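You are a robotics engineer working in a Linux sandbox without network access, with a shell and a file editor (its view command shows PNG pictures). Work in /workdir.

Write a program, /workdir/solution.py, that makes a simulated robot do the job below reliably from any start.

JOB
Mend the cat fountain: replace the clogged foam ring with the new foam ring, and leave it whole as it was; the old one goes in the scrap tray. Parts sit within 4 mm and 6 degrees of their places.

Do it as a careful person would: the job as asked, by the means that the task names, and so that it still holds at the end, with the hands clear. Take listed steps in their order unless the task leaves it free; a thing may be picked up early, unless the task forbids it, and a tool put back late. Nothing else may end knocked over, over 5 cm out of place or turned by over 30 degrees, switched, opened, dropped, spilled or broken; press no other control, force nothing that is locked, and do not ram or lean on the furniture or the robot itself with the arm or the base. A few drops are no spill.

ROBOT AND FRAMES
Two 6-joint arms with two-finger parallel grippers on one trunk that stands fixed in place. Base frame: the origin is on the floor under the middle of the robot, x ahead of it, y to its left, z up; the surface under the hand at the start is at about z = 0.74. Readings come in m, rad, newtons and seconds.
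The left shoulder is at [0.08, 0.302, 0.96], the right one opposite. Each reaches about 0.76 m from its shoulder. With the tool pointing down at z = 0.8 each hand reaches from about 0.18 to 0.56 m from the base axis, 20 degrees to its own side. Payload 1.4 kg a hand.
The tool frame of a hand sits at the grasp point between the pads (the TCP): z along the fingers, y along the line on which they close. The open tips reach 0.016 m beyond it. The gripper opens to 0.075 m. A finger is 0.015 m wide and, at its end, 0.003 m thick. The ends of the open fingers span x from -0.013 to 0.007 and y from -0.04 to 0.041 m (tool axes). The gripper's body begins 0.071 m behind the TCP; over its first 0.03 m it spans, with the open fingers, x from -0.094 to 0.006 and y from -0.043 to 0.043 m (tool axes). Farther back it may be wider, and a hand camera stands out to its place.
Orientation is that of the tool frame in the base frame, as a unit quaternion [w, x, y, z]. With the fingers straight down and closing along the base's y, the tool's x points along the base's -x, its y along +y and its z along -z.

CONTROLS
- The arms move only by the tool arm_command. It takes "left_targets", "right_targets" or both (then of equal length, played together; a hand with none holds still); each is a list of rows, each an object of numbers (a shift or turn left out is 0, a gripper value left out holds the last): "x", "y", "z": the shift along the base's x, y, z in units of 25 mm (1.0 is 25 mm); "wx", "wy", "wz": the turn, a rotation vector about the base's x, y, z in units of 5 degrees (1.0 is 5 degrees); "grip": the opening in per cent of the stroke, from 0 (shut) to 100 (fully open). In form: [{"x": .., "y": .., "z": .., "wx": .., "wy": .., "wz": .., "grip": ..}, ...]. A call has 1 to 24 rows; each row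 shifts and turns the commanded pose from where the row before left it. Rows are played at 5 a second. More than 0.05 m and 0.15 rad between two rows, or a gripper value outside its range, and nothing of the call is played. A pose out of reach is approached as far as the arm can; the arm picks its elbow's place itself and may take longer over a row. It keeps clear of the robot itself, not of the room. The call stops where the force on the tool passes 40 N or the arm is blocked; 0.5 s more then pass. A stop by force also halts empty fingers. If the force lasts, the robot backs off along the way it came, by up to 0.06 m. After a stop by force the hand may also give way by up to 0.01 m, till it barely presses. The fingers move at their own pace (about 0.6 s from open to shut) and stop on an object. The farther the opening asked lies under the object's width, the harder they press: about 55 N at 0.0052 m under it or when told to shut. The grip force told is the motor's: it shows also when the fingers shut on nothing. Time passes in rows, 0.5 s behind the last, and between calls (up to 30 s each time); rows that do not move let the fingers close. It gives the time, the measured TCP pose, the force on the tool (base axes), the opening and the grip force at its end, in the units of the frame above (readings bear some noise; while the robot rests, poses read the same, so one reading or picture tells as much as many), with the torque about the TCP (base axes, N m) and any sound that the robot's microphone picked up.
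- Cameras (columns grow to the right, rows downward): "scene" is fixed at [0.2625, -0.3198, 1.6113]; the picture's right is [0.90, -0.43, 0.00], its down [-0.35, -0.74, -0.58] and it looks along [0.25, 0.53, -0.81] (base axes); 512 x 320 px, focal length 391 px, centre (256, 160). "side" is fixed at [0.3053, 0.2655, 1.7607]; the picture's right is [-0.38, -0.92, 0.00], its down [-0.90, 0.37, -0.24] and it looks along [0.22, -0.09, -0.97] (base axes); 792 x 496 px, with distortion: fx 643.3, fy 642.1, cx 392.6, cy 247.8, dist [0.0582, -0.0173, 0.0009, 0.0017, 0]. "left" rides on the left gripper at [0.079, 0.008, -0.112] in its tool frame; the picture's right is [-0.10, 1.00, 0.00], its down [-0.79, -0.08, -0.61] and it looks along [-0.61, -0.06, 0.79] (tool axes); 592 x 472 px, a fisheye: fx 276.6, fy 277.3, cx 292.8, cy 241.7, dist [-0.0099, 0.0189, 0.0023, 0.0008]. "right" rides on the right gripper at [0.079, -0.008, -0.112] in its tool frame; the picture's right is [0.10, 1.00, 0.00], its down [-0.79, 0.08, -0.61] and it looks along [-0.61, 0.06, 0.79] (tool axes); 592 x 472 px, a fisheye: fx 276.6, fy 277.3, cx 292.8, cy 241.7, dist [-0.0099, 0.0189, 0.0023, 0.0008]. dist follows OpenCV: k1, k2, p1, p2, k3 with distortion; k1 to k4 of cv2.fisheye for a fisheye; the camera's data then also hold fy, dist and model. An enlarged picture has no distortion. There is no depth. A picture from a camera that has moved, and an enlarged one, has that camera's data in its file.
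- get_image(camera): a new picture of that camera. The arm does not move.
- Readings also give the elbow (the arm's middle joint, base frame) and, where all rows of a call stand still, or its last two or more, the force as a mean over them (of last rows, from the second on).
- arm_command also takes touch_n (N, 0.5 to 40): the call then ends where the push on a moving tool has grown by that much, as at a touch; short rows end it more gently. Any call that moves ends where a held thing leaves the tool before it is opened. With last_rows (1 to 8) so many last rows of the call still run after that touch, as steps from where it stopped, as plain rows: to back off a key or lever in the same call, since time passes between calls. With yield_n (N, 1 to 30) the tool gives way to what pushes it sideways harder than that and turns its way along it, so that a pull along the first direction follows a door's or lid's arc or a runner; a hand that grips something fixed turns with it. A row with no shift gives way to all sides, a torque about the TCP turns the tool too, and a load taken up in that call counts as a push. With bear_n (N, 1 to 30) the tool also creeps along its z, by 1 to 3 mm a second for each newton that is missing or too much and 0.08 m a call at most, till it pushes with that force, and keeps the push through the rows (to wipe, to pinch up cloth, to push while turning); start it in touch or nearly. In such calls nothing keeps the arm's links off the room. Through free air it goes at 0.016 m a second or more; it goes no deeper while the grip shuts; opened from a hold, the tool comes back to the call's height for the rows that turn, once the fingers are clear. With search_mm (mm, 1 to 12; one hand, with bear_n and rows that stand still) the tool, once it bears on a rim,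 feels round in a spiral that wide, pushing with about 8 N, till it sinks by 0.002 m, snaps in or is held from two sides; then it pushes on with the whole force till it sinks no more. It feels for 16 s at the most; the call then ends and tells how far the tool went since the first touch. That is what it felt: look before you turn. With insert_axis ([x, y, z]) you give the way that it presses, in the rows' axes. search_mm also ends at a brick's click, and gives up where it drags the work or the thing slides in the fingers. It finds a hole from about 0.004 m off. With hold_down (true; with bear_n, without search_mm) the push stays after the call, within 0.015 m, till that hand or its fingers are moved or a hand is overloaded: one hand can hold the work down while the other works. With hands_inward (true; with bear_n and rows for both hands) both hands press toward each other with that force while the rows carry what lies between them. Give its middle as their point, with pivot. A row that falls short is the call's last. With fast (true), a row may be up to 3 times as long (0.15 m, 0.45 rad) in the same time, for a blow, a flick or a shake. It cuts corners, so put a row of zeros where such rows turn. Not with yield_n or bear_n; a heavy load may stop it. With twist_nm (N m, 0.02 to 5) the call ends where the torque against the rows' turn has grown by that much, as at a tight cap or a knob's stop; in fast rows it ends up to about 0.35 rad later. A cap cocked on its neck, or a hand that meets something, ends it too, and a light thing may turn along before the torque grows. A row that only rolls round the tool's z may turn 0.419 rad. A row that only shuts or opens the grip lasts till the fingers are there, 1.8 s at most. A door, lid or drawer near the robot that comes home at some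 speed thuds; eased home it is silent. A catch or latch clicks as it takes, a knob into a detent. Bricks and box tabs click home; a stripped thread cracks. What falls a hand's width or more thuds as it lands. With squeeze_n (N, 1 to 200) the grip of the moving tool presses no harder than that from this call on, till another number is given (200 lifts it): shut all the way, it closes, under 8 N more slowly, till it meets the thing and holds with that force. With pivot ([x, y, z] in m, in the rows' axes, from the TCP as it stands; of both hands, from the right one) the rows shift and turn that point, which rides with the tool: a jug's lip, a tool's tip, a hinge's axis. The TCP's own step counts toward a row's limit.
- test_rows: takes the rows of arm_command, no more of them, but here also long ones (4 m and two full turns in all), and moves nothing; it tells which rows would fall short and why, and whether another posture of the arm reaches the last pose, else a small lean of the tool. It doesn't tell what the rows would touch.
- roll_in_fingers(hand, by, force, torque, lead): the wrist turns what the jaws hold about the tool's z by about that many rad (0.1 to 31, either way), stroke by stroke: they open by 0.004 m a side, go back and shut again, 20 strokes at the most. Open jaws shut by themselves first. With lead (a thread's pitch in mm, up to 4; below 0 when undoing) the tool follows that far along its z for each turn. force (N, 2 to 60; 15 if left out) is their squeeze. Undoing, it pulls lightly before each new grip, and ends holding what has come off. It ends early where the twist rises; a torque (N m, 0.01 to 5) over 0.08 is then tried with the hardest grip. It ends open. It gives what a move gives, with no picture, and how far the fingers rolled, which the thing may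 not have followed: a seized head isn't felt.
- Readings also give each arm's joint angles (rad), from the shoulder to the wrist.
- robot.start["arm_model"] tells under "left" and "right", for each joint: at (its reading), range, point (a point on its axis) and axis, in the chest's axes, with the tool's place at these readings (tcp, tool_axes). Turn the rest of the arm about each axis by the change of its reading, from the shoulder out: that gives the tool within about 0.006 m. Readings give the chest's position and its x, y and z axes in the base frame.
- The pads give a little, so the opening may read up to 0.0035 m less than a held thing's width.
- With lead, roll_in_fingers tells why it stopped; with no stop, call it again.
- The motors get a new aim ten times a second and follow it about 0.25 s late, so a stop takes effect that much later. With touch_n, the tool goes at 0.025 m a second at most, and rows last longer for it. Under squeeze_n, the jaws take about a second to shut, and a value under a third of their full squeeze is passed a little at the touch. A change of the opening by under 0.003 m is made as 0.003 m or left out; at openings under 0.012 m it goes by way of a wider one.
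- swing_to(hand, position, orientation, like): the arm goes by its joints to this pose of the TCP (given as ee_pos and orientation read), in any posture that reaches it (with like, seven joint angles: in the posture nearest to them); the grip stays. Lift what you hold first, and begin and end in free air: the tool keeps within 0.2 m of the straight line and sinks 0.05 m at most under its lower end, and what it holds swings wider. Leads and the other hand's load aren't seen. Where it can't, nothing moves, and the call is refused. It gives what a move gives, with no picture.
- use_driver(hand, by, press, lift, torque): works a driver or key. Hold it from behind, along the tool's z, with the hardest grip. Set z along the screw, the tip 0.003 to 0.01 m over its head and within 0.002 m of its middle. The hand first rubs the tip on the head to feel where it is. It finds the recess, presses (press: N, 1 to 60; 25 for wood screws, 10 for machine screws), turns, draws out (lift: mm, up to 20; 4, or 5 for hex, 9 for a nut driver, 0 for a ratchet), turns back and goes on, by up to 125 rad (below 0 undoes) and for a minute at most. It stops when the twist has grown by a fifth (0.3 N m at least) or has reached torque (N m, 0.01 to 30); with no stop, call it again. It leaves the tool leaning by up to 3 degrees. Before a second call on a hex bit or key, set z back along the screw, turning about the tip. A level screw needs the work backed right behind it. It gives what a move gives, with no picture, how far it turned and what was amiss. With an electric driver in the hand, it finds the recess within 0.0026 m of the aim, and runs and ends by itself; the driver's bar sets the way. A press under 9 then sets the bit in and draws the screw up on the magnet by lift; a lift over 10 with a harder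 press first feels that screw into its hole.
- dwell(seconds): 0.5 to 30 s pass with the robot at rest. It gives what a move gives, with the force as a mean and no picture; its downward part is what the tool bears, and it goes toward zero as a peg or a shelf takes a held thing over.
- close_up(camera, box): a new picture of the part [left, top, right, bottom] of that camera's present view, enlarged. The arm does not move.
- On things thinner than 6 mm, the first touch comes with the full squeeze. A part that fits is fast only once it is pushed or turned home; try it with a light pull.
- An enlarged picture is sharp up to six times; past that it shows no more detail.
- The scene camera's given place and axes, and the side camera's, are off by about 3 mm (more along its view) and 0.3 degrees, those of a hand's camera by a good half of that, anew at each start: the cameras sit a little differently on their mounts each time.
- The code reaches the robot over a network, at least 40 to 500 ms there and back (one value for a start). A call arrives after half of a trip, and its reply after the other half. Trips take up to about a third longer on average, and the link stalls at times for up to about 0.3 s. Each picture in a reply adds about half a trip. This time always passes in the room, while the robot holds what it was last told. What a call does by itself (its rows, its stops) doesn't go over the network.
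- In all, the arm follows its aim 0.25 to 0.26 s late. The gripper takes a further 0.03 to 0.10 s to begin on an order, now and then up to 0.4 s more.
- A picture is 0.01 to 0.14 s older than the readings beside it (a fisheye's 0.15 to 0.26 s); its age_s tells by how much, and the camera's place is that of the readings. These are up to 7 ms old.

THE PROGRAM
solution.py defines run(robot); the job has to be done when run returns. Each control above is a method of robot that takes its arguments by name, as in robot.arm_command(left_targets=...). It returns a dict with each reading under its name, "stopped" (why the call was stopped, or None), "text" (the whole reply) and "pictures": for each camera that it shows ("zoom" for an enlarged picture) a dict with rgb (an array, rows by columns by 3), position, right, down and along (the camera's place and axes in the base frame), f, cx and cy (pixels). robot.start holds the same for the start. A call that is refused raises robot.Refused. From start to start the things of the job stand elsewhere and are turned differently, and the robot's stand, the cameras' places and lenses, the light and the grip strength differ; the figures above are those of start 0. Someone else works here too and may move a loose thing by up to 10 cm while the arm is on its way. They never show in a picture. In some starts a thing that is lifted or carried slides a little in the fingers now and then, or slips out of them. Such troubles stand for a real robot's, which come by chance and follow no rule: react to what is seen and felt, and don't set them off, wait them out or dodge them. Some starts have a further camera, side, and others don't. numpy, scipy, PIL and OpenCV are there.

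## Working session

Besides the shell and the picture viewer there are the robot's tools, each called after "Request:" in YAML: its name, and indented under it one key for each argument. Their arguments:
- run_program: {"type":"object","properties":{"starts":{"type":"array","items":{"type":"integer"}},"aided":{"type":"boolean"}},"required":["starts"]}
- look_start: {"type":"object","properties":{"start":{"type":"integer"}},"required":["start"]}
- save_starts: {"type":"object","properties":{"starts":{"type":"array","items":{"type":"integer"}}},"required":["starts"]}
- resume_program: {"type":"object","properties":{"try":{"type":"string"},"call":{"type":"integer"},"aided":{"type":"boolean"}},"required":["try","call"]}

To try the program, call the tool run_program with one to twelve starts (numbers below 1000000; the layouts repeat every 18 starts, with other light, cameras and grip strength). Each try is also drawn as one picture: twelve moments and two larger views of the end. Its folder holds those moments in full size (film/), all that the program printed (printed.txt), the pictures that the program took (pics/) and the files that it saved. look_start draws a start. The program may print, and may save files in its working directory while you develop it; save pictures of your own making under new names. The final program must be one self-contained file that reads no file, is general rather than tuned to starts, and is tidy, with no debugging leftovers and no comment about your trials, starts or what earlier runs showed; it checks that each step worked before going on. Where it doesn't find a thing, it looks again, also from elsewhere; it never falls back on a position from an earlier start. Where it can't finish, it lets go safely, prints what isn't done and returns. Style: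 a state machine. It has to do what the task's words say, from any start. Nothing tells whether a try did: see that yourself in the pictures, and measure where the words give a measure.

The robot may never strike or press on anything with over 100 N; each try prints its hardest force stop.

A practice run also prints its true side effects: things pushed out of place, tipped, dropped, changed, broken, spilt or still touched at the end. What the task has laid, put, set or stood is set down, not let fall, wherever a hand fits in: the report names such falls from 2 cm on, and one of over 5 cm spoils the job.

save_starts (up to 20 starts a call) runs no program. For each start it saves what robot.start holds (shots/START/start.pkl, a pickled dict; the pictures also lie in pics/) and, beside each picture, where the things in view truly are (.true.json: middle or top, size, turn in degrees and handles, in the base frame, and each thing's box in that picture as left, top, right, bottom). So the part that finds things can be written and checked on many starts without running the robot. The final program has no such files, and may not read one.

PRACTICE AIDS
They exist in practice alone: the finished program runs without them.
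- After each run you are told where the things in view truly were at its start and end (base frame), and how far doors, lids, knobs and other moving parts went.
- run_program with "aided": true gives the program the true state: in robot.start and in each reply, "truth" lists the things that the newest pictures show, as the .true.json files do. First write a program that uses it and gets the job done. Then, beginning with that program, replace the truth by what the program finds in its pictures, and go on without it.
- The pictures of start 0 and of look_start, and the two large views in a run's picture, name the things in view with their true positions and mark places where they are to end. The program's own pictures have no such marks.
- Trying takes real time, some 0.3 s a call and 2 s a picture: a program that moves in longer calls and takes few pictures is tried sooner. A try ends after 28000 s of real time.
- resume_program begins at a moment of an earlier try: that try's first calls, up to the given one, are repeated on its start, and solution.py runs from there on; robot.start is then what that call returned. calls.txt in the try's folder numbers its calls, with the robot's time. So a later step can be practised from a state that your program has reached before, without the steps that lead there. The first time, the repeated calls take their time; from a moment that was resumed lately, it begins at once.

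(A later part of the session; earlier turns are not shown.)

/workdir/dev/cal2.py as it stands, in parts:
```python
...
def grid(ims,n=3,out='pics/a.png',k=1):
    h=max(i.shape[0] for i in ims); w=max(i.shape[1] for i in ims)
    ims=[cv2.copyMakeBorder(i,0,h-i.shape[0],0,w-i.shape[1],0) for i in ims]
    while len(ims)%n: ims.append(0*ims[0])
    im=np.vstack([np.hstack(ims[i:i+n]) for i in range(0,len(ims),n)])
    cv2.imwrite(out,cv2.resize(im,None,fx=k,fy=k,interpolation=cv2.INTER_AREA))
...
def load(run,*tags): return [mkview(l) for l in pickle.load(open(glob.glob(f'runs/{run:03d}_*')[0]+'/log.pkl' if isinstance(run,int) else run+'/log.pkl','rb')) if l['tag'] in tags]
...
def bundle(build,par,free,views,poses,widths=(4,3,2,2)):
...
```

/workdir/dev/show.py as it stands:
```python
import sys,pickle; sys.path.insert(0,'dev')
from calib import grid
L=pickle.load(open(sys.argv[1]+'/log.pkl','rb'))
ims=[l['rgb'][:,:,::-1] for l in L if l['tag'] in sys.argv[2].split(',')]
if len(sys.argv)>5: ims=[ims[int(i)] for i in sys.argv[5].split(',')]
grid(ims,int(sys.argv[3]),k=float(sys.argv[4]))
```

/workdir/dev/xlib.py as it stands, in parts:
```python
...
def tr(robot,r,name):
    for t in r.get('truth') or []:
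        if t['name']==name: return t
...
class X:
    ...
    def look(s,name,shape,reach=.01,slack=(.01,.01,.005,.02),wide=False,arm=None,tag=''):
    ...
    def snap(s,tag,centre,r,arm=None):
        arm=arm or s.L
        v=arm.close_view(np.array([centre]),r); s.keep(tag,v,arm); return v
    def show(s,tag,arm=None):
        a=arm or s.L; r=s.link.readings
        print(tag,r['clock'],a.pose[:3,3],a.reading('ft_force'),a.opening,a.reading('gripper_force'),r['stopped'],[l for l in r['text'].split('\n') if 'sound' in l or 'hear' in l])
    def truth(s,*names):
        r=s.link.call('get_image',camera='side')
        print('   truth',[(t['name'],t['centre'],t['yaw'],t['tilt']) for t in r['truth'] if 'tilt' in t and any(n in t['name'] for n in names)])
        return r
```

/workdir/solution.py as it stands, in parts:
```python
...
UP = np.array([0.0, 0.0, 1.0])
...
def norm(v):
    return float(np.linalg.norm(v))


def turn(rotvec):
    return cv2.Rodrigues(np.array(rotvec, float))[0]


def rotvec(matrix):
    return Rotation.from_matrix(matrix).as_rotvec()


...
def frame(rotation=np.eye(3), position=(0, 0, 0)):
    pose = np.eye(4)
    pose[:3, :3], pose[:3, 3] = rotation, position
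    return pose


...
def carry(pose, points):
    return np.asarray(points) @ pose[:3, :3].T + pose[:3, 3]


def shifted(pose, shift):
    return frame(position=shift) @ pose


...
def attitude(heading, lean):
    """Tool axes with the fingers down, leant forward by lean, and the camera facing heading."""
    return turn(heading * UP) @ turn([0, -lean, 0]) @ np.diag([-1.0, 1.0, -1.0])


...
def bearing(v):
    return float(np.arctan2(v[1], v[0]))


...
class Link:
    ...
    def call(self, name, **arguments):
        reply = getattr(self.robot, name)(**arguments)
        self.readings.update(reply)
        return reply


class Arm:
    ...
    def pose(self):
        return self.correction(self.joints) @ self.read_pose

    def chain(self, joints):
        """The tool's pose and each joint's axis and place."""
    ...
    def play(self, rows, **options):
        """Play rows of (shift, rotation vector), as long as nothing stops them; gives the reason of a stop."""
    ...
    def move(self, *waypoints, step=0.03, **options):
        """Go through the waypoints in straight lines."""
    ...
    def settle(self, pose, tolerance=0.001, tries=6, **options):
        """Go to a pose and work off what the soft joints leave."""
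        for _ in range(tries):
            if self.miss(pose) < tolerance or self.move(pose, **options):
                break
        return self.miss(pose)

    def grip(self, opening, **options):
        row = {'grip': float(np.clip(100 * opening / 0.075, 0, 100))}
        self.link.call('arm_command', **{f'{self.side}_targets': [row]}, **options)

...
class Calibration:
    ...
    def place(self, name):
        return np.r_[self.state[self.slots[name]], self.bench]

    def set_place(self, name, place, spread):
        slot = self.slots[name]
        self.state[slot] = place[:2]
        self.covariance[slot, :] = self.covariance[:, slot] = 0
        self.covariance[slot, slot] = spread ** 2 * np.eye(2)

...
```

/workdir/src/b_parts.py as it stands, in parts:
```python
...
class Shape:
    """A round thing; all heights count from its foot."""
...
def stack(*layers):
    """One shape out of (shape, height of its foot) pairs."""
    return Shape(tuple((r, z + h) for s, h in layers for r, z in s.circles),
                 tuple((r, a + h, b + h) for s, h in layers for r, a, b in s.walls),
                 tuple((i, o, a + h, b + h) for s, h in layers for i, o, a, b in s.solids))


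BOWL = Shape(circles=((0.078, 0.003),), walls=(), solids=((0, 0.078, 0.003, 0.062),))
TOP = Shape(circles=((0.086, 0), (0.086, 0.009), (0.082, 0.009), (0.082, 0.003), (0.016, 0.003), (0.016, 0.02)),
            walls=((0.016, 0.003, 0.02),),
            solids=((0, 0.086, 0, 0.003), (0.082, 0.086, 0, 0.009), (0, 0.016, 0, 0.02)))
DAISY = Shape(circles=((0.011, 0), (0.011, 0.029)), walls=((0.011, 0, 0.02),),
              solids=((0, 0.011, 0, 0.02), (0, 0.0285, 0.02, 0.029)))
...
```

View /workdir/pics/a.png

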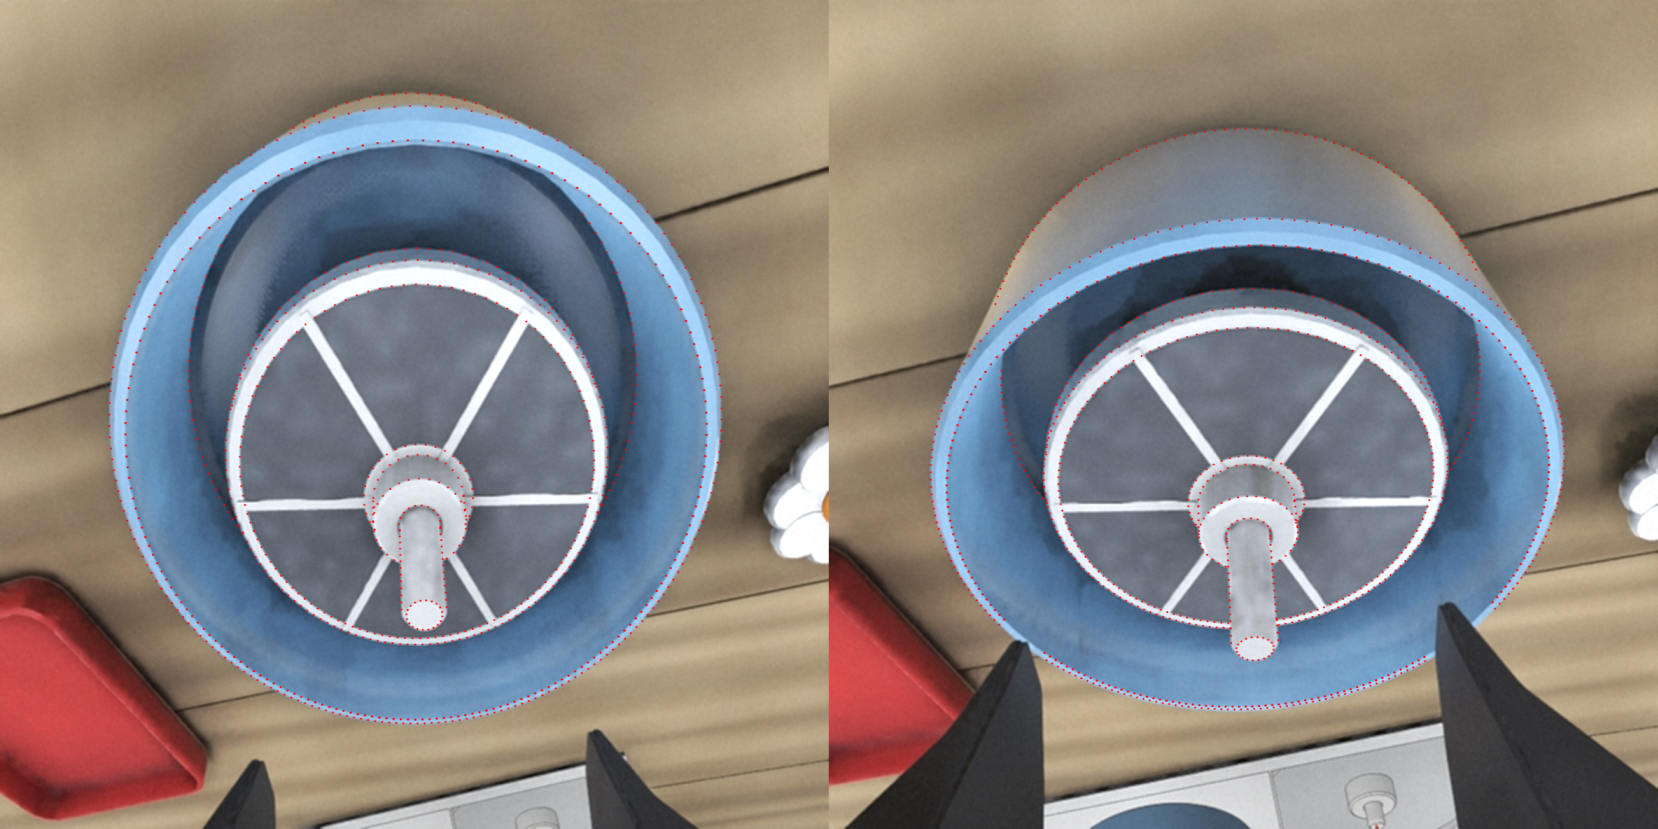

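```bash
cd /workdir
python3 - <<'EOF'
s=open('src/b_parts.py').read()
s=s.replace("BOWL = Shape(circles=((0.078, 0.003),), walls=(), solids=((0, 0.078, 0.003, 0.062),))\n",
"""BOWL = Shape(circles=((0.078, 0.0032), (0.085, 0.0603), (0.0807, 0.0618), (0.0734, 0.0094), (0.0048, 0.099)),
             walls=((0.006, 0.036, 0.098),),
             solids=((0, 0.077, 0.003, 0.006), (0.075, 0.078, 0.003, 0.03), (0.077, 0.081, 0.03, 0.055),
                     (0.0807, 0.085, 0.055, 0.0603), (0, 0.006, 0, 0.098)))
FILTER = Shape(circles=((0.058, 0), (0.058, 0.008), (0.0538, 0.0092), (0.017, 0.0092), (0.014, 0.0092),
                        (0.014, 0.022), (0.0064, 0.022)),
               walls=((0.014, 0.009, 0.022),), solids=((0, 0.058, 0, 0.008), (0, 0.014, 0, 0.022)))
""")
open('src/b_parts.py','w').write(s)
EOF
cat > dev/e6.py <<'EOF'
def run(robot):
    x=X(robot); L=x.L; Rr=x.R; cal=x.cal
    F=np.array(tr(robot,robot.start,'cat fountain bowl')['centre'])
    cal.set_place('f',F,.005)
    WHOLE=stack((BOWL,0),(TOP,.062),(DAISY,.082))
    h=bearing(F-L.shoulder); R=attitude(h,np.radians(20)); fw=np.array([np.cos(h),np.sin(h),0])
    x.look('f',WHOLE,.04,(.03,.03,.012,.08),wide=True)
    Rr.move(frame(attitude(0,.5),[.22,-.36,1.0]))
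    L.settle(frame(R,cal.place('f')-.03*fw+.17*UP),.002); P=x.look('f',WHOLE)
    RS=attitude(h,np.pi/2-np.radians(24))@turn([0,0,np.pi/2])
    L.move(frame(RS,cal.place('f')-.08*fw+.15*UP)); L.grip(0)
    L.settle(frame(RS,cal.place('f')-.075*fw+.105*UP),.002); P=x.look('f',WHOLE)
    tip=P[:3,3]-.0245*fw+.082*UP
    L.settle(frame(RS,tip-.016*RS[:,2]))
    for o in (.02,.026,.030,.034): L.grip(o)
    x.show('open')
    L.grip(.0); L.move(shifted(L.pose,-.06*RS[:,2]))
    def take(shape,height,squeeze,lift,tag):
        L.move(frame(R,cal.place('f')+.15*UP)); L.grip(.075); x.look('f',shape)
        L.settle(frame(R,cal.place('f')+(height+.03)*UP),.002); F=x.look('f',shape)[:3,3]
        for dz in (.015,.006,0): L.move(frame(R,F+(height+dz)*UP))
        x.show('at '+tag); x.snap(tag,L.pose[:3,3],.06)
        L.grip(0,squeeze_n=squeeze); x.show('shut'); x.snap(tag,L.pose[:3,3],.06); P=L.pose
        for dz in np.arange(.01,lift+.001,.01):
            L.move(shifted(P,dz*UP),step=.008)
            if tag in('ring','filter'): x.show('up')
            if dz>.015 and tr(robot,x.link.call('get_image',camera='side'),'cat fountain bowl')['centre'][2]>.791:
                x.truth('bowl','ring','filter'); raise SystemExit
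        x.snap(tag,L.pose[:3,3]-.03*UP,.09); x.truth('bowl',tag)
    def park(p,height):
        p=np.r_[p,cal.bench]; R2=attitude(bearing(p-L.shoulder),np.radians(20))
        L.move(frame(R,cal.place('f')+.17*UP),frame(R2,p+.17*UP))
        for dz in (.03,.015,.005,-.003): L.move(frame(R2,p+(height+dz)*UP))
        L.grip(.075); L.move(shifted(L.pose,.03*UP),frame(R2,p+.16*UP))
    take(WHOLE,.114,15,.04,'daisy'); park([.585,.39],.03)
    take(stack((BOWL,0),(TOP,.062)),.085,50,.06,'top'); park([.48,.50],.023)
    take(stack((BOWL,0),(FILTER,.036)),.062,40,.09,'filter'); park([.43,.355],.026)
    for dh,lean,back,up in ((0,20,0,.16),(0,20,.05,.15),(.4,30,.03,.14),(-.4,10,.0,.12),(0,20,0,.08)):
        L.settle(frame(attitude(h+dh,np.radians(lean)),cal.place('f')-back*fw+up*UP),.002); x.snap('pump',cal.place('f')+.04*UP,.1)
    x.snap('pump',cal.place('f')+.03*UP,.045)
    r=x.truth('daisy','bowl','top','filter'); print([t for t in r['truth'] if 'clog' in t['name']])
    take(BOWL,.036,8,.09,'ring')
    L.move(shifted(L.pose,.04*UP)); x.snap('bare',cal.place('f')+.04*UP,.1); x.snap('bare',cal.place('f')+.03*UP,.045)
EOF
cat src/[a-d]_*.py dev/xlib.py dev/e6.py > solution.py
```

```text
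(no output)
```

Request:
run_program:
  starts: [4]
  aided: true

```text
start 4: the program ran to its end; ended at 178 s after 179 calls; force stops 0; side effects: cf foam old is still touched; picture: runs/010_start4/film.png
truly, at the start (base frame, m): cat fountain bowl middle [0.544, 0.243, 0.789], turned -103.0 degrees; new foam ring middle [0.44, -0.009, 0.754], turned 20.0 degrees; fountain top middle [0.544, 0.243, 0.812], turned -103.0 degrees; daisy spout middle [0.544, 0.243, 0.839], turned -103.0 degrees; scrap top [0.625, 0.033, 0.744], turned 92.0 degrees; scrap tray middle [0.625, 0.033, 0.752], turned 92.0 degrees
truly, at the end (base frame, m): cat fountain bowl middle [0.543, 0.243, 0.789], turned -103.0 degrees; new foam ring middle [0.44, -0.009, 0.754], turned 20.0 degrees; carbon filter middle [0.425, 0.373, 0.751], turned -91.0 degrees; fountain top middle [0.483, 0.502, 0.75], turned -74.0 degrees; daisy spout middle [0.588, 0.387, 0.756], turned -96.0 degrees; clogged foam ring middle [0.544, 0.243, 0.888], turned -103.0 degrees; scrap top [0.625, 0.033, 0.744], turned 92.0 degrees; scrap tray middle [0.625, 0.033, 0.752], turned 92.0 degrees; leaflet middle [0.865, 0.122, 0.873], turned -83.0 degrees; mailer left front ear middle [0.443, -0.537, 0.741], turned to -0.0 degrees (shut 90.0, open 0.0); label middle [0.579, -0.3, 0.815], turned -90.0 degrees; mailer left inner wall middle [0.54, -0.446, 0.741], turned to 0.0 degrees (shut 90.0, open 0.0); mailer left wall top middle [0.54, -0.485, 0.741], turned to -0.0 degrees (shut 90.0, open 0.0); mailer left outer wall middle [0.54, -0.525, 0.741], turned to 0.0 degrees (shut 90.0, open 0.0)
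truly, parts that move: mailer left front ear turns from 90 (shut) to 0 (open) degrees: -0 at the start, -0 to -0 on the way, -0 at the end; mailer left inner wall turns from 90 (shut) to 0 (open) degrees: 0 at the start, 0 to 0 on the way, 0 at the end; mailer left wall top turns from 90 (shut) to 0 (open) degrees: -0 at the start, -0 to -0 on the way, -0 at the end; mailer left outer wall turns from 90 (shut) to 0 (open) degrees: 0 at the start, 0 to 0 on the way, 0 at the end
ut', [0.544, 0.243, 0.88], -113.0, 1)]
at top 73.5 [0.5463 0.2427 0.8224] [-2.2, 0.0, 0.2] 0.0746 0.1 None []
shut 75.9 [0.5465 0.2428 0.8207] [-4.9, 0.6, 1.0] 0.033 45.1 None []
   truth [('cat fountain bowl', [0.544, 0.243, 0.789], -103.0, 0), ('fountain top', [0.543, 0.241, 0.869], -103.0, 1)]
at filter 106.2 [0.5477 0.2417 0.8009] [1.7, -0.3, 0.7] 0.0749 0.0 None []
shut 108.8 [0.5486 0.2419 0.8005] [-1.2, 0.7, 1.8] 0.0268 36.1 None []
up 110.3 [0.5479 0.2419 0.802 ] [-1.3, 0.5, -1.8] 0.0268 36.6 None []
up 111.6 [0.5481 0.2416 0.8116] [0.4, 0.2, -2.2] 0.0268 36.1 None []
up 113.2 [0.5481 0.2417 0.8302] [-0.3, 0.0, -2.6] 0.0268 36.2 None []
up 114.6 [0.5479 0.2421 0.8404] [0.3, -0.3, -1.4] 0.0268 36.7 None []
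up 116.1 [0.5479 0.2424 0.8509] [-0.8, 0.6, -0.9] 0.0268 36.3 None []
up 117.5 [0.5475 0.2424 0.8604] [0.4, 0.8, -2.3] 0.0268 36.5 None []
up 118.9 [0.5463 0.2414 0.8708] [-2.5, 0.6, -2.2] 0.0268 36.9 None []
up 120.4 [0.5487 0.2411 0.8825] [6.3, -0.3, -1.2] 0.0268 36.3 None []
up 121.8 [0.5487 0.2418 0.8888] [-2.7, 0.1, -1.7] 0.0268 36.0 None []
   truth [('cat fountain bowl', [0.544, 0.243, 0.789], -103.0, 0), ('carbon filter', [0.543, 0.242, 0.875], -103.0, 0)]
   truth [('cat fountain bowl', [0.544, 0.243, 0.789], -103.0, 0), ('carbon filter', [0.425, 0.373, 0.751], -91.0, 0), ('fountain top', [0.483, 0.502, 0.75], -74.0, 0), ('daisy spout', [0.588, 0.387, 0.756], -96.0, 0)]
[{'name': 'clogged foam ring', 'centre': [0.544, 0.243, 0.76], 'size': [0.058, 0.058, 0.028], 'yaw': -103.0, 'tilt': 0, 'foot_top_z': [0.746, 0.774]}]
at ring 159.9 [0.5478 0.2434 0.7732] [-0.3, -0.6, 0.9] 0.075 0.1 None []
shut 162.9 [0.547  0.2436 0.7712] [0.1, -0.3, 0.4] 0.0574 6.9 None []
up 164.3 [0.5461 0.2439 0.7719] [0.1, -0.7, -0.9] 0.0574 7.3 None []
up 165.7 [0.5458 0.2438 0.7858] [1.4, 0.5, -1.8] 0.0574 6.8 None []
up 167.1 [0.5464 0.243  0.8034] [2.1, 0.2, -1.8] 0.0574 7.1 None []
up 168.3 [0.5434 0.244  0.8074] [3.1, -0.6, -1.8] 0.0574 6.8 None []
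up 169.8 [0.5472 0.244  0.823 ] [0.8, 0.3, -1.6] 0.0574 6.6 None []
up 171.2 [0.5474 0.2436 0.8296] [-0.1, 0.5, -1.6] 0.0574 6.9 None []
up 172.6 [0.5464 0.2438 0.841 ] [-1.0, 0.2, -2.4] 0.0574 7.1 None []
up 174.1 [0.5485 0.2444 0.8537] [-2.8, -0.2, -1.5] 0.0574 6.6 None []
up 175.3 [0.5468 0.2433 0.8609] [-2.4, -0.1, -2.0] 0.0574 7.5 None []
   truth [('cat fountain bowl', [0.543, 0.243, 0.789], -103.0, 0), ('new foam ring', [0.44, -0.009, 0.754], 20.0, 0), ('clogged foam ring', [0.544, 0.243, 0.849], -103.0, 1)]
```

```bash
cd /workdir && python3 dev/show.py runs/010_start4 "pump,ring,bare" 4 0.7
```

```text
(no output)
```

View /workdir/pics/a.png

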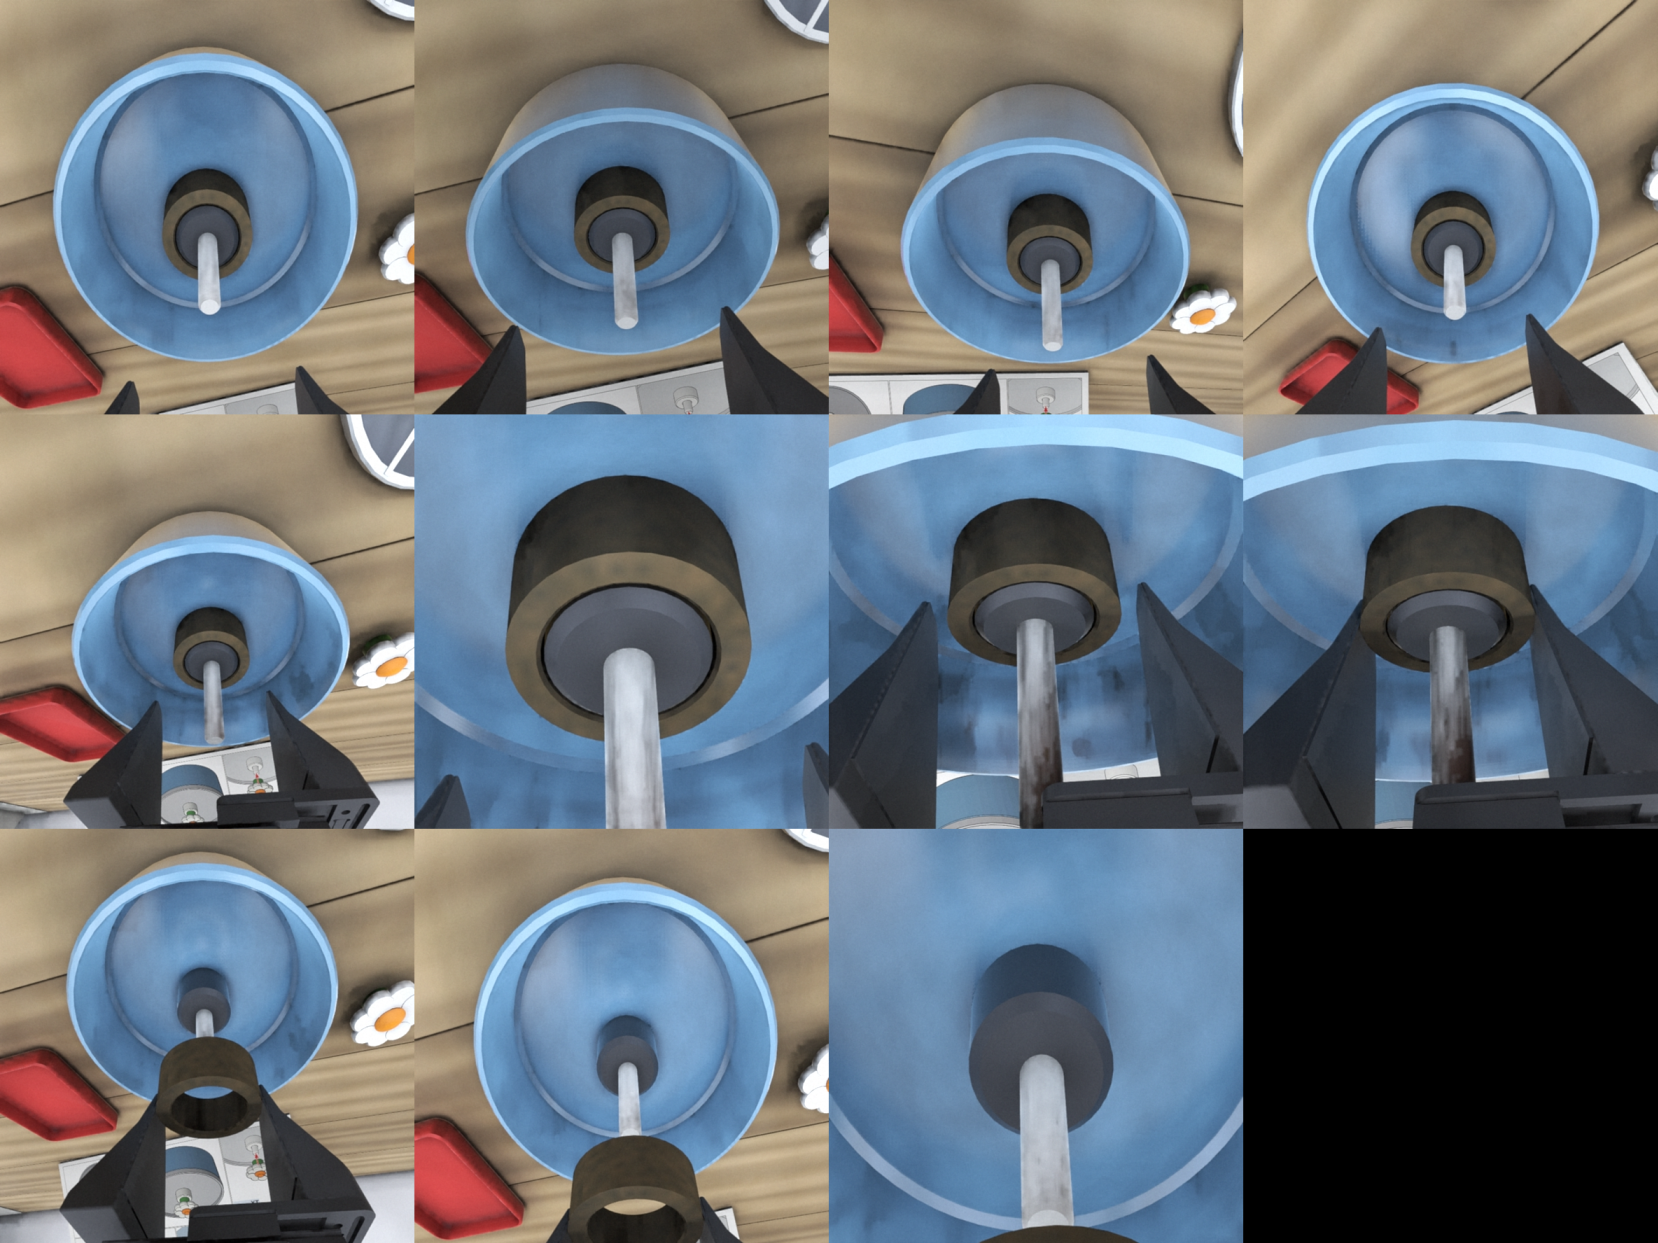

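```bash
cd /workdir
cat > dev/e7.py <<'EOF'
K=np.array([80,80,80,10,10,10.])
def run(robot):
    x=X(robot); L=x.L; Rr=x.R; cal=x.cal
    def load(a,q0,F0,F1,n=1):
        T,ax,pt=a.chain(q0); J=np.cross(ax,T[:3,3]+.016*T[:3,2]-pt)
        P=[a.chain(q0+J@(F0+(F1-F0)*i/n)/K)[0] for i in range(n+1)]
        return a.play([(b[:3,3]-c[:3,3],rotvec(b[:3,:3]@c[:3,:3].T)) for c,b in zip(P[:-1],P[1:])]),P[-1][:3,3]-T[:3,3]
    F=np.array(tr(robot,robot.start,'cat fountain bowl')['centre'])
    cal.set_place('f',F,.005)
    WHOLE=stack((BOWL,0),(TOP,.062),(DAISY,.082))
    h=bearing(F-L.shoulder); R=attitude(h,np.radians(20)); fw=np.array([np.cos(h),np.sin(h),0])
    Rr.move(frame(attitude(0,.5),[.22,-.36,1.0]))
    L.settle(frame(R,cal.place('f')-.03*fw+.2*UP),.004); x.look('f',WHOLE,.04,(.03,.03,.012,.08),wide=True)
    L.settle(frame(R,cal.place('f')-.03*fw+.17*UP),.002); P=x.look('f',WHOLE)
    RS=attitude(h,np.pi/2-np.radians(24))@turn([0,0,np.pi/2])
    L.move(frame(RS,cal.place('f')-.08*fw+.15*UP)); L.grip(0)
    L.settle(frame(RS,cal.place('f')-.075*fw+.105*UP),.002); P=x.look('f',WHOLE)
    tip=P[:3,3]-.0245*fw+.082*UP
    L.settle(frame(RS,tip-.016*RS[:,2]))
    for o in (.02,.026,.030,.034): 
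        L.grip(o)
        if 'pop' in x.link.readings['text']: x.show('open')
    L.grip(.0); L.move(shifted(L.pose,-.06*RS[:,2]))
    r=x.link.call('get_image',camera='scene'); print([(t['centre'],t['yaw'],t['tilt']) for t in r['truth'] if 'daisy' in t['name']], 'reach',norm((F-L.shoulder)[:2]))
    R=attitude(h,np.radians(12))
    L.move(frame(R,cal.place('f')+.17*UP)); L.grip(.026); x.look('f',WHOLE)
    L.settle(frame(R,cal.place('f')+.13*UP-.016*R[:,2]),.002); F=x.look('f',WHOLE)[:3,3]
    for z in (.122,.116,.112): L.move(frame(R,F+z*UP-.016*R[:,2]))
    x.snap('press',F+.1*UP,.05); x.show('on'); q0=L.joints
    for i in range(20):
        s,lead=load(L,q0,-2*i*UP,-2*(i+1)*UP,2)
        if s or 'heard' in x.link.readings['text'] or i%4==3: x.show('press %d lead %.3f'%(2*i+2,norm(lead)))
        if s or 'heard' in x.link.readings['text']: break
    x.snap('press',F+.1*UP,.05)
    if not s: load(L,q0,-2*(i+1)*UP,0*UP,8)
    L.move(shifted(L.pose,.04*UP))
    r=x.link.call('get_image',camera='scene'); print([(t['centre'],t['yaw'],t['tilt']) for t in r['truth'] if 'daisy' in t['name']])
EOF
cat src/[a-d]_*.py dev/xlib.py dev/e7.py > solution.py
```

```text
(no output)
```

Request:
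run_program:
  starts: [4,13]
  aided: true

```text
start 4: the program ran to its end; ended at 63 s after 53 calls; force stops 0; side effects: none; picture: runs/011_start4/film.png
truly, at the start (base frame, m): cat fountain bowl middle [0.544, 0.243, 0.789], turned -103.0 degrees; new foam ring middle [0.44, -0.009, 0.754], turned 20.0 degrees; fountain top middle [0.544, 0.243, 0.812], turned -103.0 degrees; daisy spout middle [0.544, 0.243, 0.839], turned -103.0 degrees; scrap top [0.625, 0.033, 0.744], turned 92.0 degrees; scrap tray middle [0.625, 0.033, 0.752], turned 92.0 degrees
truly, at the end (base frame, m): cat fountain bowl middle [0.544, 0.243, 0.789], turned -103.0 degrees; new foam ring middle [0.44, -0.009, 0.754], turned 20.0 degrees; fountain top middle [0.544, 0.243, 0.812], turned -103.0 degrees; daisy spout middle [0.544, 0.243, 0.839], turned -106.0 degrees; scrap top [0.625, 0.033, 0.744], turned 92.0 degrees; scrap tray middle [0.625, 0.033, 0.752], turned 92.0 degrees; leaflet middle [0.865, 0.122, 0.873], turned -83.0 degrees; mailer left front ear middle [0.443, -0.537, 0.741], turned to -0.0 degrees (shut 90.0, open 0.0); label middle [0.579, -0.3, 0.815], turned -90.0 degrees; mailer left inner wall middle [0.54, -0.446, 0.741], turned to 0.0 degrees (shut 90.0, open 0.0); mailer left wall top middle [0.54, -0.485, 0.741], turned to -0.0 degrees (shut 90.0, open 0.0); mailer left outer wall middle [0.54, -0.525, 0.741], turned to 0.0 degrees (shut 90.0, open 0.0)
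truly, parts that move: mailer left front ear turns from 90 (shut) to 0 (open) degrees: -0 at the start, -0 to -0 on the way, -0 at the end; mailer left inner wall turns from 90 (shut) to 0 (open) degrees: 0 at the start, 0 to 0 on the way, 0 at the end; mailer left wall top turns from 90 (shut) to 0 (open) degrees: -0 at the start, -0 to -0 on the way, -0 at the end; mailer left outer wall turns from 90 (shut) to 0 (open) degrees: 0 at the start, 0 to 0 on the way, 0 at the end
fingers 0.86 [0.0005 0.0011 0.    ]
fingers 0.88 [-0.0022  0.002  -0.002 ]
look f 0.37 539 d 4.0 [0.5435 0.2387 0.742 ] [0.4 0.6] [-0.1 -0.5  1.  -0.7  0.3  1.2]
open 32.5 [0.5063 0.2421 0.8332] [0.3, 1.0, -1.1] 0.0337 0.0 None ['heard: pop']
[([0.544, 0.243, 0.84], -105.0, 0)] reach 0.48724553358650713
on 48.6 [0.5422 0.2447 0.8728] [3.8, -1.2, 0.4] 0.026 0.1 None []
press 8 lead 0.031 53.4 [0.5411 0.2451 0.8685] [-4.6, -0.1, 6.4] 0.0262 0.4 None []
press 16 lead 0.061 57.8 [0.5403 0.2455 0.8667] [3.8, -1.0, 16.1] 0.0262 0.1 None []
press 18 lead 0.069 58.9 [0.5398 0.2456 0.8656] [1.5, -1.6, 18.3] 0.026 0.0 None ['heard: snap']
[([0.544, 0.243, 0.839], -106.0, 0)]

start 13: the program ran to its end; ended at 71 s after 58 calls; force stops 0; side effects: none; picture: runs/011_start13/film.png
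truly, at the start (base frame, m): cat fountain bowl middle [0.432, 0.09, 0.789], turned -92.0 degrees; new foam ring middle [0.543, -0.111, 0.754], turned -109.0 degrees; fountain top middle [0.432, 0.09, 0.812], turned -92.0 degrees; daisy spout middle [0.432, 0.09, 0.839], turned -92.0 degrees; scrap top [0.696, -0.025, 0.744], turned -45.0 degrees; leaflet middle [0.621, 0.356, 0.873], turned -59.0 degrees
truly, at the end (base frame, m): cat fountain bowl middle [0.432, 0.09, 0.789], turned -92.0 degrees; new foam ring middle [0.543, -0.111, 0.754], turned -109.0 degrees; fountain top middle [0.432, 0.09, 0.812], turned -92.0 degrees; daisy spout middle [0.432, 0.09, 0.839], turned -92.0 degrees; scrap top [0.696, -0.025, 0.744], turned -45.0 degrees; leaflet middle [0.621, 0.356, 0.873], turned -59.0 degrees; scrap tray middle [0.696, -0.025, 0.752], turned -45.0 degrees
fingers 0.88 [-0.0015 -0.0004  0.0018]
fingers 0.89 [ 0.0016  0.0002 -0.0014]
[([0.432, 0.09, 0.839], -92.0, 0)] reach 0.4272103951731512
on 45.9 [0.4173 0.097  0.8707] [0.2, 0.5, 1.9] 0.026 0.2 None []
press 8 lead 0.029 51.1 [0.4162 0.0964 0.8685] [-2.5, 1.5, 7.4] 0.026 0.1 None []
press 16 lead 0.058 55.9 [0.4159 0.0968 0.8669] [1.0, -0.5, 15.7] 0.026 0.1 None []
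press 24 lead 0.086 60.6 [0.4139 0.0986 0.8635] [2.6, -0.4, 24.6] 0.026 0.1 None []
press 32 lead 0.114 65.3 [0.4118 0.0989 0.8583] [0.4, -0.6, 29.3] 0.026 0.2 None []
press 38 lead 0.133 69.2 [0.4189 0.0953 0.8696] [1.0, -0.7, 3.4] 0.026 0.0 stopped in row 2 (left hand): the arm was blocked (hand on something outside); the commanded pose is now the measured one []
[([0.432, 0.09, 0.839], -92.0, 0)]
```

```bash
cd /workdir && python3 dev/show.py runs/011_start13 "f,press" 4 0.6; ls runs/011_start13 runs/011_start13/film; sed -n 8,30p runs/011_start13/calls.txt | cut -c1-200
```

```text
runs/011_start13:
calls.txt
film
film.png
log.pkl
pics
printed.txt
solution.py

runs/011_start13/film:
00_0s.png
01_5s.png
02_16s.png
03_23s.png
04_28s.png
05_33s.png
06_45s.png
07_51s.png
08_57s.png
09_63s.png
10_71s.png
11_71s.png
8 10.8 s arm_command
9 11.1 s close_up
10 16.0 s arm_command
11 17.4 s arm_command
12 18.6 s arm_command
13 19.6 s arm_command
14 20.6 s arm_command
15 20.9 s close_up
16 22.7 s arm_command
17 23.7 s arm_command
18 24.6 s arm_command
19 25.6 s arm_command
20 26.8 s arm_command
21 28.0 s arm_command
22 29.0 s arm_command
23 30.6 s arm_command
24 31.8 s arm_command
25 33.0 s arm_command
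26 33.2 s get_image
27 37.8 s arm_command
28 39.0 s arm_command
29 39.2 s close_up
30 41.0 s arm_command
```

View /workdir/pics/a.png

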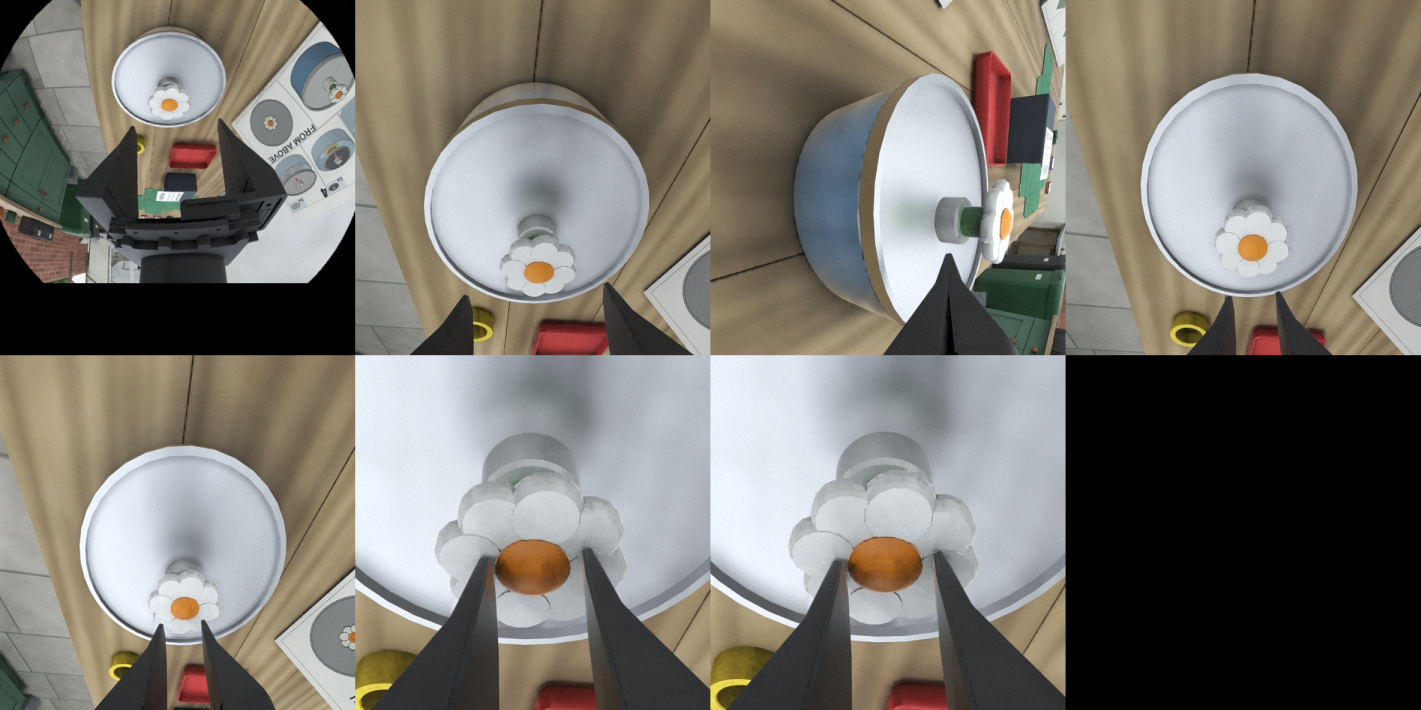

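```bash
cd /workdir && python3 - <<'EOF'
s=open('dev/e7.py').read()
a=s.index("    for o in (.02,"); b=s.index("    L.grip(.0); L.move(shifted")
s=s[:a]+"""    P=x.look('f',WHOLE); line=''
    for o in (.02,.026,.029,.032,.035,.038,.041,.044,.047):
        L.grip(o); t=carry(L.pose,[0,0,.016])-P[:3,3]; line+=' %.0f:(%.1f %.1f)'%(1e3*L.opening,-1e3*t@fw,1e3*t[2])
        if o>.025: x.snap('pry',P[:3,3]+.09*UP,.04)
        if 'pop' in x.link.readings['text']: line+=' POP'; break
    print(line)
"""+s[b:]
s=s.replace("or i%4==3","")
open('dev/e7.py','w').write(s)
EOF
cat src/[a-d]_*.py dev/xlib.py dev/e7.py > solution.py
```

```text
(no output)
```

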